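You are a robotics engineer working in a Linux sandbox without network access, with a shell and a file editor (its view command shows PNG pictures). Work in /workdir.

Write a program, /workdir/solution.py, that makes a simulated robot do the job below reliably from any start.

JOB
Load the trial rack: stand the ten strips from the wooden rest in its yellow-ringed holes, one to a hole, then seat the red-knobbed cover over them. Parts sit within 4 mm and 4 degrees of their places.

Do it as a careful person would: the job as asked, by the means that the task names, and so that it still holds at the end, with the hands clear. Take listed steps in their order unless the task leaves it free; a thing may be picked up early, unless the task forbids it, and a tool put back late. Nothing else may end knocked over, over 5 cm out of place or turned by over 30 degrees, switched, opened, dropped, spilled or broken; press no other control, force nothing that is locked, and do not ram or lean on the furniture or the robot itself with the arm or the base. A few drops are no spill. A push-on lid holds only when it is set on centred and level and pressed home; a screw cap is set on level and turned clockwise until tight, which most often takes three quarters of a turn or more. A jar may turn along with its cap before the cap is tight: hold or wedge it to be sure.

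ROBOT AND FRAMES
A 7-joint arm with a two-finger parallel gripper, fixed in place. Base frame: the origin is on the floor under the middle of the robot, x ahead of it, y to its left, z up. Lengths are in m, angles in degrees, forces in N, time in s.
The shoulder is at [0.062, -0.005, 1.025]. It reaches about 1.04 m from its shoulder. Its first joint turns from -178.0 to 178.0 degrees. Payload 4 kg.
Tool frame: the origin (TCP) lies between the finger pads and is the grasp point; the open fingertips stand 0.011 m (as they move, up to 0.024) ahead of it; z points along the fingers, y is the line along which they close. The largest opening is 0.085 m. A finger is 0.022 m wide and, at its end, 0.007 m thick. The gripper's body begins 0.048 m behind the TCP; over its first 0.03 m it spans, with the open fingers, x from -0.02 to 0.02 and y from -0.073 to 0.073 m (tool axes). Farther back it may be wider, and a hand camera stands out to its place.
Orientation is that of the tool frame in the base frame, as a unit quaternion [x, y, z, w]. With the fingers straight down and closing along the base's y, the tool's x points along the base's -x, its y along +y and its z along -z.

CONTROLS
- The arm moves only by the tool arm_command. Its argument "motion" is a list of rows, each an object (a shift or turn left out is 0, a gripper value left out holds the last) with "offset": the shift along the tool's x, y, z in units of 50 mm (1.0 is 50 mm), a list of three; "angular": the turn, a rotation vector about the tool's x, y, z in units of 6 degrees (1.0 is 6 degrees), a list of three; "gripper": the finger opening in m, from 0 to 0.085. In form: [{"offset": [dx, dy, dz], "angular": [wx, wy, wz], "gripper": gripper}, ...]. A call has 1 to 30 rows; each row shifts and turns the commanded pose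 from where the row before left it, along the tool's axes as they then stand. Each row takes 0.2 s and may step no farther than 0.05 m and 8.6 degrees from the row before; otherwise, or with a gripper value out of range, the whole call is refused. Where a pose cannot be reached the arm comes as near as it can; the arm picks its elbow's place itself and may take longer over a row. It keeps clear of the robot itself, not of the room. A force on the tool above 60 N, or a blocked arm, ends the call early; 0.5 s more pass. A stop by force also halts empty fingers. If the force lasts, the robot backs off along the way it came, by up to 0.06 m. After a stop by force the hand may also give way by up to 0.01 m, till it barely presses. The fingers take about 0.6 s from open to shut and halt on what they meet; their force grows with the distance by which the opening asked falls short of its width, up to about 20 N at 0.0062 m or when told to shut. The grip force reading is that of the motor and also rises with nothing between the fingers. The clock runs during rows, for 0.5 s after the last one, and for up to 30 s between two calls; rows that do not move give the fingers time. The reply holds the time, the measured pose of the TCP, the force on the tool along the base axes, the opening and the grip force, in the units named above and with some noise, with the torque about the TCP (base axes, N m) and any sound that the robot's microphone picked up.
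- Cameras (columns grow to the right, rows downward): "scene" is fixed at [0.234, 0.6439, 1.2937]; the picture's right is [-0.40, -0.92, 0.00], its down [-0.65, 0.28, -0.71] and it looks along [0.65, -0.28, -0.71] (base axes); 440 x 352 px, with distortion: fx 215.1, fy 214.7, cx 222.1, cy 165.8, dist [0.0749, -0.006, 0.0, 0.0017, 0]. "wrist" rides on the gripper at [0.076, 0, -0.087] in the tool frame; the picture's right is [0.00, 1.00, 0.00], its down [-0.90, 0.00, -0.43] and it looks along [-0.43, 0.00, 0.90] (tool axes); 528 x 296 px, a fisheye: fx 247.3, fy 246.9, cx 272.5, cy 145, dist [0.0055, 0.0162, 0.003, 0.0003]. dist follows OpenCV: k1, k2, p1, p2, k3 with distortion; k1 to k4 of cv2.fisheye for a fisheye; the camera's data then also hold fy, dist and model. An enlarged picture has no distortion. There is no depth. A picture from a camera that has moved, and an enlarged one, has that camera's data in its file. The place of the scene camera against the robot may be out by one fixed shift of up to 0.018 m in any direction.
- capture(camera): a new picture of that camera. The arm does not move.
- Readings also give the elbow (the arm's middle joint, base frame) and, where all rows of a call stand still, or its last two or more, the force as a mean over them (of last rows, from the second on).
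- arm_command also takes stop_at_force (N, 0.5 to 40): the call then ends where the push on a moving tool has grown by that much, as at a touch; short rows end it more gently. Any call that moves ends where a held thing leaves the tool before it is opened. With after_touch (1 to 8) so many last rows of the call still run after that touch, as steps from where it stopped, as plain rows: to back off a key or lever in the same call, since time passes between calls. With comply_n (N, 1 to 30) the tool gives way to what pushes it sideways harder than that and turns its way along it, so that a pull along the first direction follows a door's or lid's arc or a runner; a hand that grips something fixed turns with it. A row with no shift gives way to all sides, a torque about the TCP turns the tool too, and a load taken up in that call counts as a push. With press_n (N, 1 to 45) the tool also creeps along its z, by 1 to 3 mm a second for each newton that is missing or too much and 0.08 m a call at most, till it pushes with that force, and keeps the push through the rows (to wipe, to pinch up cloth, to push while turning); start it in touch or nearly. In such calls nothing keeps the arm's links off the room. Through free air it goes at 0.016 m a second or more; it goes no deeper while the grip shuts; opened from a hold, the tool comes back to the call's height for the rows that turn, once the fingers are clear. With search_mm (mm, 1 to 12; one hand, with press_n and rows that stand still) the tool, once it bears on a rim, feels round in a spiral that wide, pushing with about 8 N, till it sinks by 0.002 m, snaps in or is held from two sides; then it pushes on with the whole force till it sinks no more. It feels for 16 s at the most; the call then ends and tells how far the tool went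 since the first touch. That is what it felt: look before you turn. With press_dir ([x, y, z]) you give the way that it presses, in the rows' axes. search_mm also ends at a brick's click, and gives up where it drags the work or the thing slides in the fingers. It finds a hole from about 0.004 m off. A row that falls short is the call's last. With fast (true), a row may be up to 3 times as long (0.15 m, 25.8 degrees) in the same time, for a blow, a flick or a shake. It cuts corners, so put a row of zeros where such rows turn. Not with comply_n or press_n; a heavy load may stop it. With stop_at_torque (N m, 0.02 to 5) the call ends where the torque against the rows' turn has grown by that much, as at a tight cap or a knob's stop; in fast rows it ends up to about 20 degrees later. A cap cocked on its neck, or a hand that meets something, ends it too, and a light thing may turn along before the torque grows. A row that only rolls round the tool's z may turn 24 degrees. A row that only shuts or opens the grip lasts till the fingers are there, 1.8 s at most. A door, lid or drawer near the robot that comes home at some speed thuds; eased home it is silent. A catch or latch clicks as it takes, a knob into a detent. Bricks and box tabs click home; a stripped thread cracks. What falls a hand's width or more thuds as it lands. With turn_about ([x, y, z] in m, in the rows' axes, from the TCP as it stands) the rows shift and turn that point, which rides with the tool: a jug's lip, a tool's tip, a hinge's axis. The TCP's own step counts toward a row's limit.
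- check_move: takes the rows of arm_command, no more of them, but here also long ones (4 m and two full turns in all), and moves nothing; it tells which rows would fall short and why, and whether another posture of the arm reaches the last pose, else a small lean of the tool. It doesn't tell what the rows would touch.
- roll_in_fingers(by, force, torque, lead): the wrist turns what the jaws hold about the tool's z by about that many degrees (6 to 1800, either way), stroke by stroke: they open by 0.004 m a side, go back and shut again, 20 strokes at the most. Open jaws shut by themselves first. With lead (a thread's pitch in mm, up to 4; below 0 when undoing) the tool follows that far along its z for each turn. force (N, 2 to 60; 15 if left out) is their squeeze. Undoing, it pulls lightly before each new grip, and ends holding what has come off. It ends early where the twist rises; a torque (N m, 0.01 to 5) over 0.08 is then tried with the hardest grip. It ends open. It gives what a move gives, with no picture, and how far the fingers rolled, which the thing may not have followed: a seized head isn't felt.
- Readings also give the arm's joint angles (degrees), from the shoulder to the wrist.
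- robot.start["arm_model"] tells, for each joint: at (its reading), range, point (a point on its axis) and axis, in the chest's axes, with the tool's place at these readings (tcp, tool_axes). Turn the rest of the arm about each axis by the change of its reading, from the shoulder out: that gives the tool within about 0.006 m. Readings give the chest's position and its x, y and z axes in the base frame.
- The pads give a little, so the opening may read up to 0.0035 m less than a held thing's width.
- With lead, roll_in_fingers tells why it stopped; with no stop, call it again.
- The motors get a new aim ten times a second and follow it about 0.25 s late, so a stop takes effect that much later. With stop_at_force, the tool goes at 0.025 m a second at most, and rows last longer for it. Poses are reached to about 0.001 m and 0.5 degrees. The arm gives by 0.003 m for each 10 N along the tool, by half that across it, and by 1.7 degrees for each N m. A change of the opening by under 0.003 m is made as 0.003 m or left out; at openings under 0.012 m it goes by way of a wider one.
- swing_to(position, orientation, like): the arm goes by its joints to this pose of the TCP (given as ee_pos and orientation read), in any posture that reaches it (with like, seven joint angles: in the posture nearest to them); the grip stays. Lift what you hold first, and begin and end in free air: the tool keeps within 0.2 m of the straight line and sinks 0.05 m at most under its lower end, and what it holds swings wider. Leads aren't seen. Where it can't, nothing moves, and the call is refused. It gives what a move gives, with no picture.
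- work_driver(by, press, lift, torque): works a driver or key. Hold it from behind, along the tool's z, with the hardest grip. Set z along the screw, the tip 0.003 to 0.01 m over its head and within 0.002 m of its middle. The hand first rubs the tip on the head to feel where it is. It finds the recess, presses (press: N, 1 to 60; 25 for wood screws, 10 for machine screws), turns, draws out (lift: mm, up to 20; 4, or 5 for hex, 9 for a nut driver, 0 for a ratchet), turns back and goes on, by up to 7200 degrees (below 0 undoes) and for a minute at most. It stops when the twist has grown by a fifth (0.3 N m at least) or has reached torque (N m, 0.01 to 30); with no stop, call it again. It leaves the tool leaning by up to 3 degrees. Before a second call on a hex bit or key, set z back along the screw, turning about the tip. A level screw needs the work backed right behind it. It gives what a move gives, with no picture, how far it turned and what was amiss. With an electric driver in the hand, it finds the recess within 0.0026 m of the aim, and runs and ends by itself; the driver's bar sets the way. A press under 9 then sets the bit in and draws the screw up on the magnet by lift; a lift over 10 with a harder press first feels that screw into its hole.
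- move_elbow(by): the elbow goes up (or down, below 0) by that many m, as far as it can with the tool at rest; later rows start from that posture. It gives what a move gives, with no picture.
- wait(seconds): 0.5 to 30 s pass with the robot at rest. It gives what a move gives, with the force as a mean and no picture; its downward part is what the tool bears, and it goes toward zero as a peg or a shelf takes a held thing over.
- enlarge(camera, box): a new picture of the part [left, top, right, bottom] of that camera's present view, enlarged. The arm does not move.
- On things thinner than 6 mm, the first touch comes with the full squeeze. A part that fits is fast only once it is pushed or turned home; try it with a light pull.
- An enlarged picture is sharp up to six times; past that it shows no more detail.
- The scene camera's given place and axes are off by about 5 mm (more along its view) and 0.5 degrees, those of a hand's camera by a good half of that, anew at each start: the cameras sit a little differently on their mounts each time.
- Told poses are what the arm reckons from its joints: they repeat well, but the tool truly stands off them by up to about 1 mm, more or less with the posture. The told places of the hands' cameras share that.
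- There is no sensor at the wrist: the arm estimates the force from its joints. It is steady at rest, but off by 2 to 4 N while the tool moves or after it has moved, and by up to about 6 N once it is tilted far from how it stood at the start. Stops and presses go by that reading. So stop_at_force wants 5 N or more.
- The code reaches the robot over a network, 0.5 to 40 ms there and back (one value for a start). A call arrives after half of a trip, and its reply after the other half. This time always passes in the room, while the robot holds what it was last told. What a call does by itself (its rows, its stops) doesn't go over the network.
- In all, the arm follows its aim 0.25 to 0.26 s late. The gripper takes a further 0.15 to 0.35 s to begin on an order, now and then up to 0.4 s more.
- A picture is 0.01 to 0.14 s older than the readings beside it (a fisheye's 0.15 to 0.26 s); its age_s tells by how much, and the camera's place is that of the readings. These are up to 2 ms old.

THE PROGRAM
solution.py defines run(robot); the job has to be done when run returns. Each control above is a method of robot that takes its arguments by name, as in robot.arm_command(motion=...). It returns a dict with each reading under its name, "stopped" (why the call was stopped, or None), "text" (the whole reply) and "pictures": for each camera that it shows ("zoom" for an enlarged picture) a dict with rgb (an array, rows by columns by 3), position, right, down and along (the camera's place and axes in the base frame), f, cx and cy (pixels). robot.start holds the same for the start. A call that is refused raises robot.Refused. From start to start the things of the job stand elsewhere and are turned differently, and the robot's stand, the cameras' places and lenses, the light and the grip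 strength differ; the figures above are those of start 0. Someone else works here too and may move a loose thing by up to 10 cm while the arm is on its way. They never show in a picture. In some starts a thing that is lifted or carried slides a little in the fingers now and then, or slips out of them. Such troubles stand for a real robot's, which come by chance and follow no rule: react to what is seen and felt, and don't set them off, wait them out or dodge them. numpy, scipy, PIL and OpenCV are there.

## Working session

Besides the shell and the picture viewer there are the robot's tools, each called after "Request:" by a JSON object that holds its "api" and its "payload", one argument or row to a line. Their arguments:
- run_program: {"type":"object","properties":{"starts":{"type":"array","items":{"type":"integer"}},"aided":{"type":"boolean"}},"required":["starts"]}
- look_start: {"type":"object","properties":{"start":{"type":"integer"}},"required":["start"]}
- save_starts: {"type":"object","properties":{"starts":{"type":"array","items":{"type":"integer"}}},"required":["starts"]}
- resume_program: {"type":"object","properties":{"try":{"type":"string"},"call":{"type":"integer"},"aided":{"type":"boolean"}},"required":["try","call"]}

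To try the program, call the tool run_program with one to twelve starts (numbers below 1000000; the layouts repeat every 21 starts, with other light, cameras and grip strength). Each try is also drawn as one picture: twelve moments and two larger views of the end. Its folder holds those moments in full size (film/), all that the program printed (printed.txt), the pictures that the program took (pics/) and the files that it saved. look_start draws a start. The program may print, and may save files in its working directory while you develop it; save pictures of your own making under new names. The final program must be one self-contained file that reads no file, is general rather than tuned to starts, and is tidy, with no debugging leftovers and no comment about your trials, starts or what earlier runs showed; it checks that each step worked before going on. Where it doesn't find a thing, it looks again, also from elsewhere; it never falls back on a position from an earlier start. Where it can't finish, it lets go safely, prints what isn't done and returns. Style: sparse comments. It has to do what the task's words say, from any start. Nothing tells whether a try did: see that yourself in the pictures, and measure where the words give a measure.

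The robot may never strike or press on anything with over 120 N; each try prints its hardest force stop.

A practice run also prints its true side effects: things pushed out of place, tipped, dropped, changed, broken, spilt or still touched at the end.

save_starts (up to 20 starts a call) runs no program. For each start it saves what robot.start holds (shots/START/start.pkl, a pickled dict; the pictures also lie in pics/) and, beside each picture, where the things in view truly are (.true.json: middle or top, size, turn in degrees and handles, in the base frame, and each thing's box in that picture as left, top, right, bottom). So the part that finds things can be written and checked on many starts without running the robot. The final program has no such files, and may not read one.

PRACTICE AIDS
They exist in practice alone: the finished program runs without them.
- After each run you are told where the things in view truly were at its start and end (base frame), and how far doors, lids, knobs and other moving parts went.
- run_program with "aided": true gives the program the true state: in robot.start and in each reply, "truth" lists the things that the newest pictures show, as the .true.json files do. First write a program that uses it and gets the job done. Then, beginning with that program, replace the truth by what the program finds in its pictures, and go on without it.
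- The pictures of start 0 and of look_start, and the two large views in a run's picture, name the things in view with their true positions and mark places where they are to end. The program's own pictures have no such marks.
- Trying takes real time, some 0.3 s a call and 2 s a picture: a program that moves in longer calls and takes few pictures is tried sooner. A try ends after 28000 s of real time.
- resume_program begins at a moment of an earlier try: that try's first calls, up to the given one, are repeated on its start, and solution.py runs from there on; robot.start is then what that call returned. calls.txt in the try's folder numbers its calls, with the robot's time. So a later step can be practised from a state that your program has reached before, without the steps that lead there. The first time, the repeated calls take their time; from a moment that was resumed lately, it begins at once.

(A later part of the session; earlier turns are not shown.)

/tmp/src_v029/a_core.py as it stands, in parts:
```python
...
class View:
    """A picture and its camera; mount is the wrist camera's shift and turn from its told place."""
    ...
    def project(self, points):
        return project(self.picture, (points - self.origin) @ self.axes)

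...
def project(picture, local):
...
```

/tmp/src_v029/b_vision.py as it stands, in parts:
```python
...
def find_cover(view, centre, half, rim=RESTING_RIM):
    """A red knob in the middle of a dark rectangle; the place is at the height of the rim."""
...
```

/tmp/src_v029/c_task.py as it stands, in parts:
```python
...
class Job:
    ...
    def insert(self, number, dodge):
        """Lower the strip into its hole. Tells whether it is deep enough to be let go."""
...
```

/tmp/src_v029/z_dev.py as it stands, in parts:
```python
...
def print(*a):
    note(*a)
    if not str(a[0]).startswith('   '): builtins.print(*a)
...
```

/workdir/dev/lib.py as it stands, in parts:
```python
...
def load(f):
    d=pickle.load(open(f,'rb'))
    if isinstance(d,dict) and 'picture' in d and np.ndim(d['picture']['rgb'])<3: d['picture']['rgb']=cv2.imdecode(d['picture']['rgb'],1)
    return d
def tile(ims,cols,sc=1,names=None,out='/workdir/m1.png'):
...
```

View /workdir/m1.png

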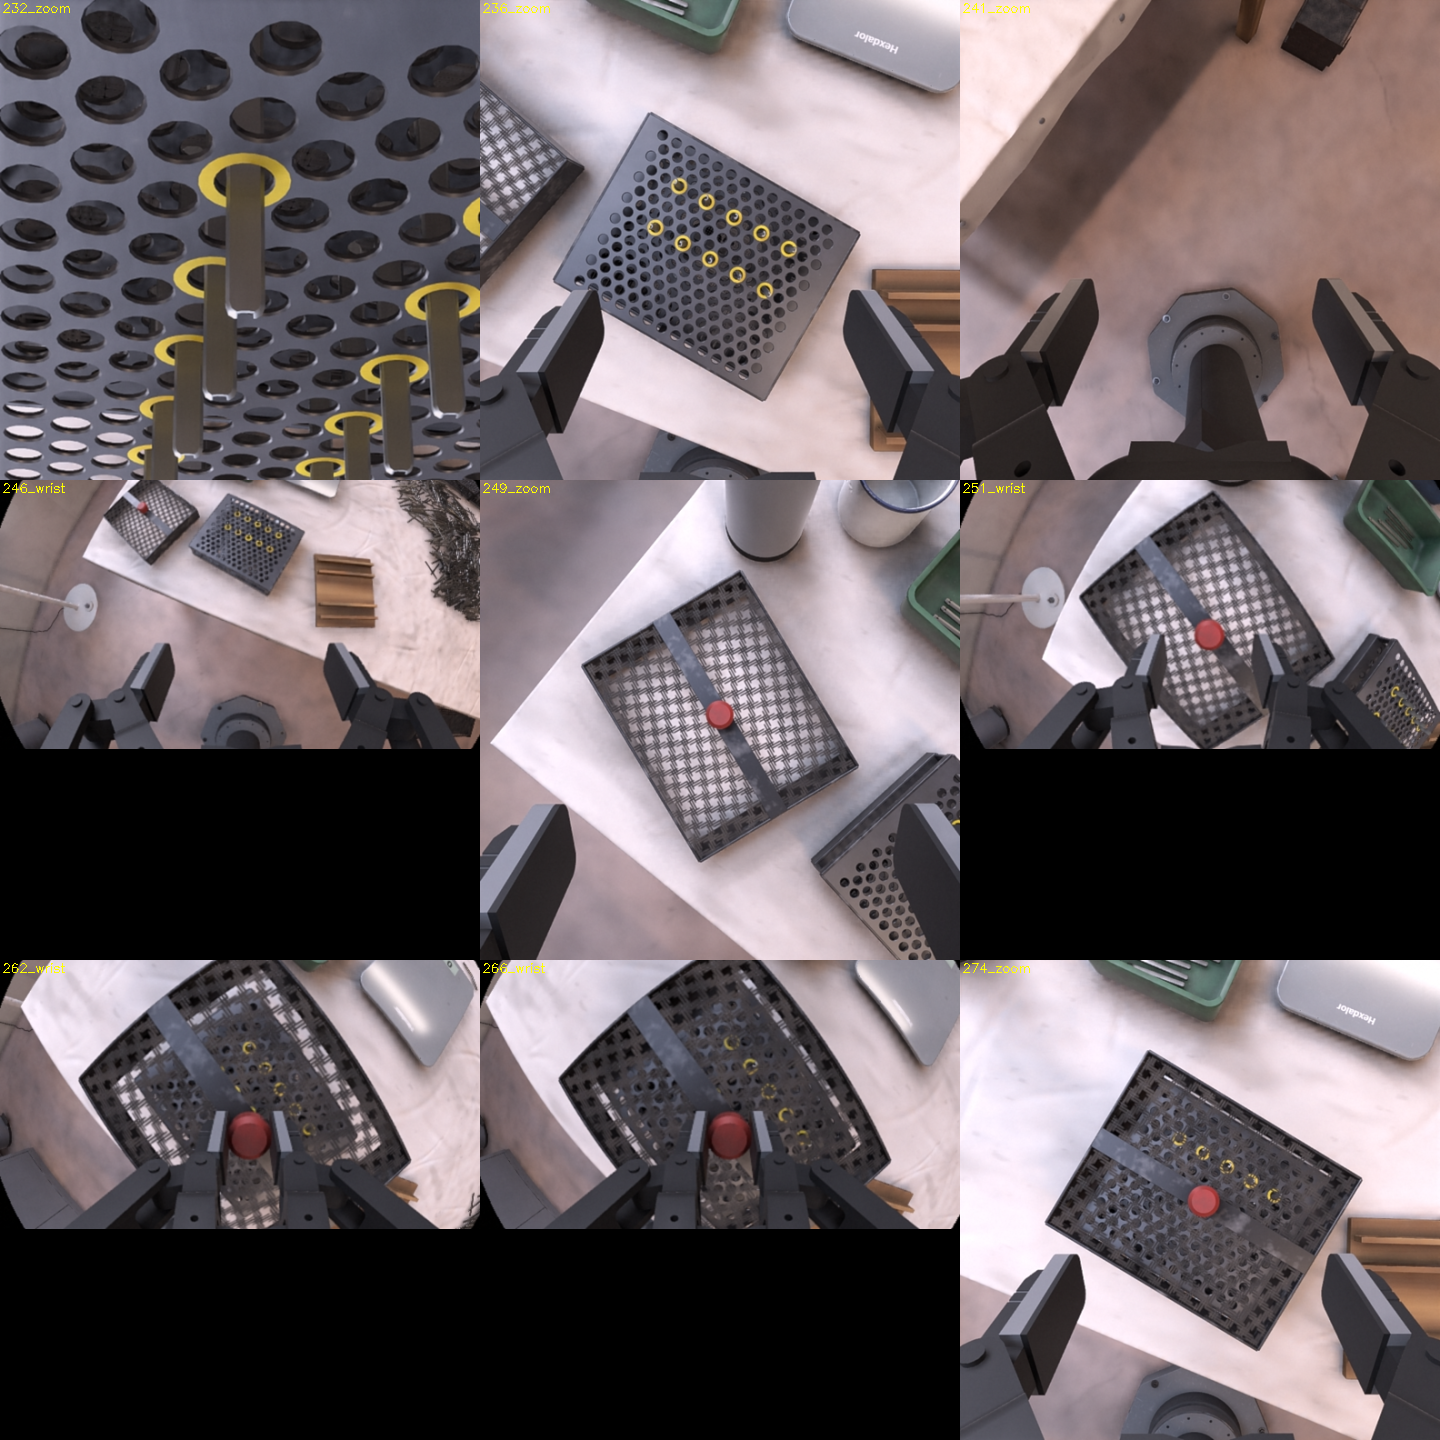

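```bash
cd /workdir && sed -n '/^def find_cover/,/^def fit_outline/p' src/b_vision.py; cat runs/039_start172/pics/241_zoom.json | tr -d ' \n' | cut -c1-200; echo; cat > /tmp/t.py <<'E'
import sys; sys.path.insert(0,'/workdir/dev')
from lib import *
import os,json
def pic(f):
    j=json.load(open(f[:-3]+'json')); j={k:(np.array(v) if isinstance(v,list) and k!='dist' else v) for k,v in j.items()}
    j['rgb']=cv2.imread(f)[...,::-1].copy(); return j
for d in sorted(glob.glob('/workdir/runs/029_start*')+glob.glob('/workdir/runs/030_start*')+glob.glob('/workdir/runs/039_start*')):
    f=[f for f in sorted(glob.glob(d+'/pics/*wrist.png')) if not os.path.basename(f).startswith('000')][0]
    v=View(pic(f)); c=find_cover(v,v.origin,0.5)
    print(d[-3:],os.path.basename(f),c and (np.round(c.centre,3),round(c.heading)), c and np.round(v.project(c.centre)))
    if d.endswith('172'):
        im=v.picture['rgb'].copy()
        if c: cv2.circle(im,tuple(int(x) for x in v.project(c.centre)),10,(0,255,0),1)
        tile([im],1,2.5,None,'/workdir/m1.png')
E
python3 /tmp/t.py
```

```text
def find_cover(view, centre, half, rim=RESTING_RIM):
    """A red knob in the middle of a dark rectangle; the place is at the height of the rim."""
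    points = around(np.r_[centre[:2], rim + 0.7 * KNOB_RISE], half, 2 * MM)
    r, g, b = np.moveaxis(view.rgb, -1, 0)
    red = np.nan_to_num(view.sample(np.clip((r - np.maximum(g, b)) / (r + 15), 0, 0.45), points))
    score = mean_over(red, disc(5.5, 14)) - mean_over(red, disc(14, 14) - disc(10, 14))
    best, found = 0.02, None
    for knob in points[tuple(peaks(score - 0.15, 15, 5).T)]:
        for heading in range(0, 180, 2):
            place = Place(*knob[:2], rim, heading)
            contrast = outline_contrast(view, place, COVER_HALF, (0.004, 0.007, 0.010))
            if contrast > best:
                best, found = contrast, place
    return found
{"position":[0.3069,-0.3168,1.0802],"right":[-0.7877,-0.6161,0.0029],"down":[-0.616,0.7877,0.0113],"along":[-0.0093,0.0071,-0.9999],"f":335.4,"cx":267.3,"cy":256.9,"age_s":0.207}

148 004_wrist.png (array([0.61, 0.38, 0.79]), 100) [ 67. 176.]
149 005_wrist.png (array([0.61, 0.35, 0.79]), 86) [ 81. 169.]
150 005_wrist.png (array([0.69, 0.45, 0.79]), 178) [ 76. 115.]
151 005_wrist.png None None
152 005_wrist.png None None
153 005_wrist.png (array([0.64, 0.47, 0.79]), 10) [ 60. 146.]
154 005_wrist.png None None
155 004_wrist.png (array([0.68, 0.39, 0.79]), 8) [ 76. 129.]
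156 005_wrist.png (array([0.61, 0.41, 0.79]), 100) [ 78. 156.]
157 004_wrist.png (array([0.69, 0.35, 0.79]), 92) [ 60. 155.]
158 005_wrist.png (array([0.63, 0.39, 0.79]), 16) [ 65. 166.]
159 005_wrist.png None None
160 005_wrist.png (array([0.63, 0.35, 0.79]), 2) [ 59. 191.]
161 004_wrist.png (array([0.73, 0.44, 0.79]), 92) [79. 98.]
162 004_wrist.png (array([0.65, 0.53, 0.79]), 4) [ 68. 116.]
163 005_wrist.png (array([0.66, 0.34, 0.79]), 176) [ 55. 181.]
164 005_wrist.png None None
165 005_wrist.png (array([0.59, 0.36, 0.79]), 176) [ 71. 186.]
166 005_wrist.png (array([0.64, 0.49, 0.79]), 98) [ 61. 137.]
167 005_wrist.png (array([0.59, 0.43, 0.79]), 2) [ 82. 151.]
168 005_wrist.png (array([0.64, 0.36, 0.79]), 94) [ 76. 159.]
169 004_wrist.png (array([0.6 , 0.36, 0.79]), 98) [ 72. 179.]
170 005_wrist.png (array([0.62, 0.35, 0.79]), 84) [ 76. 170.]
171 005_wrist.png (array([0.69, 0.44, 0.79]), 2) [ 79. 113.]
172 005_wrist.png (array([ 0.3 , -0.31,  0.79]), 150) [421. 287.]
```

View /workdir/m1.png

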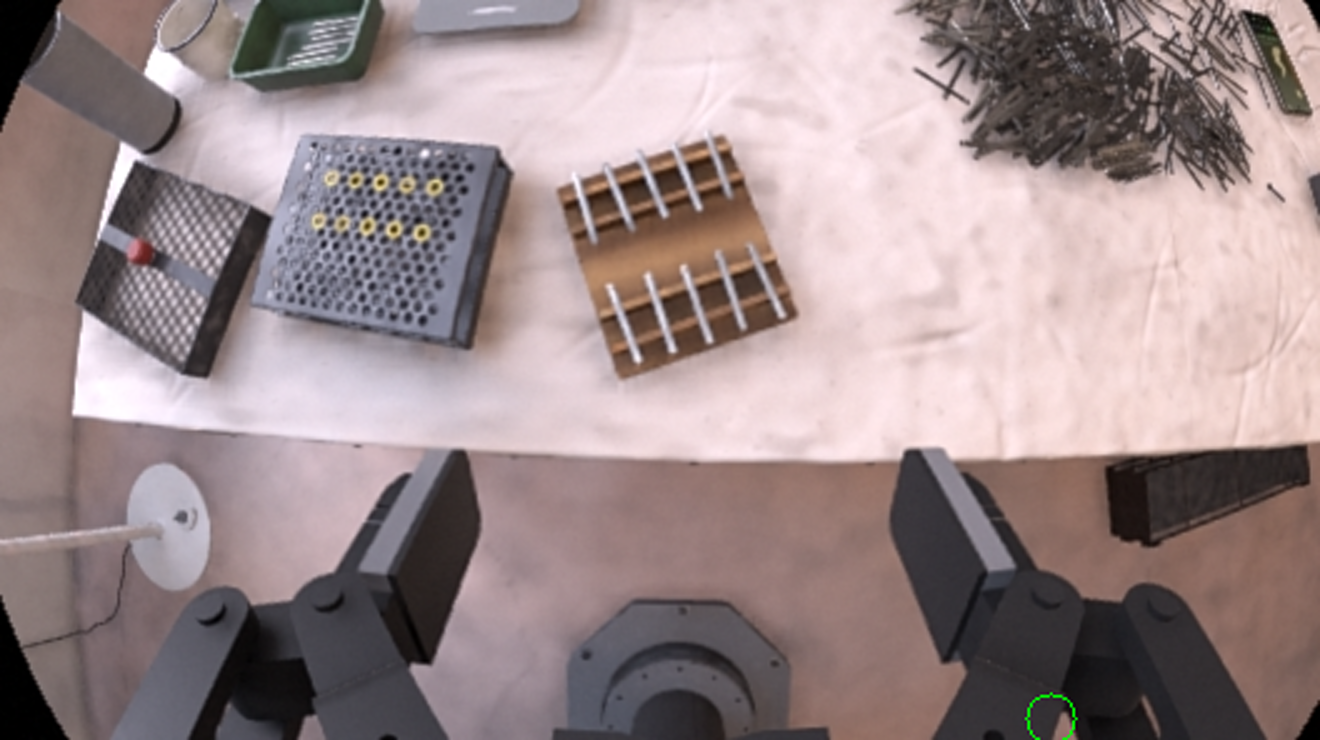

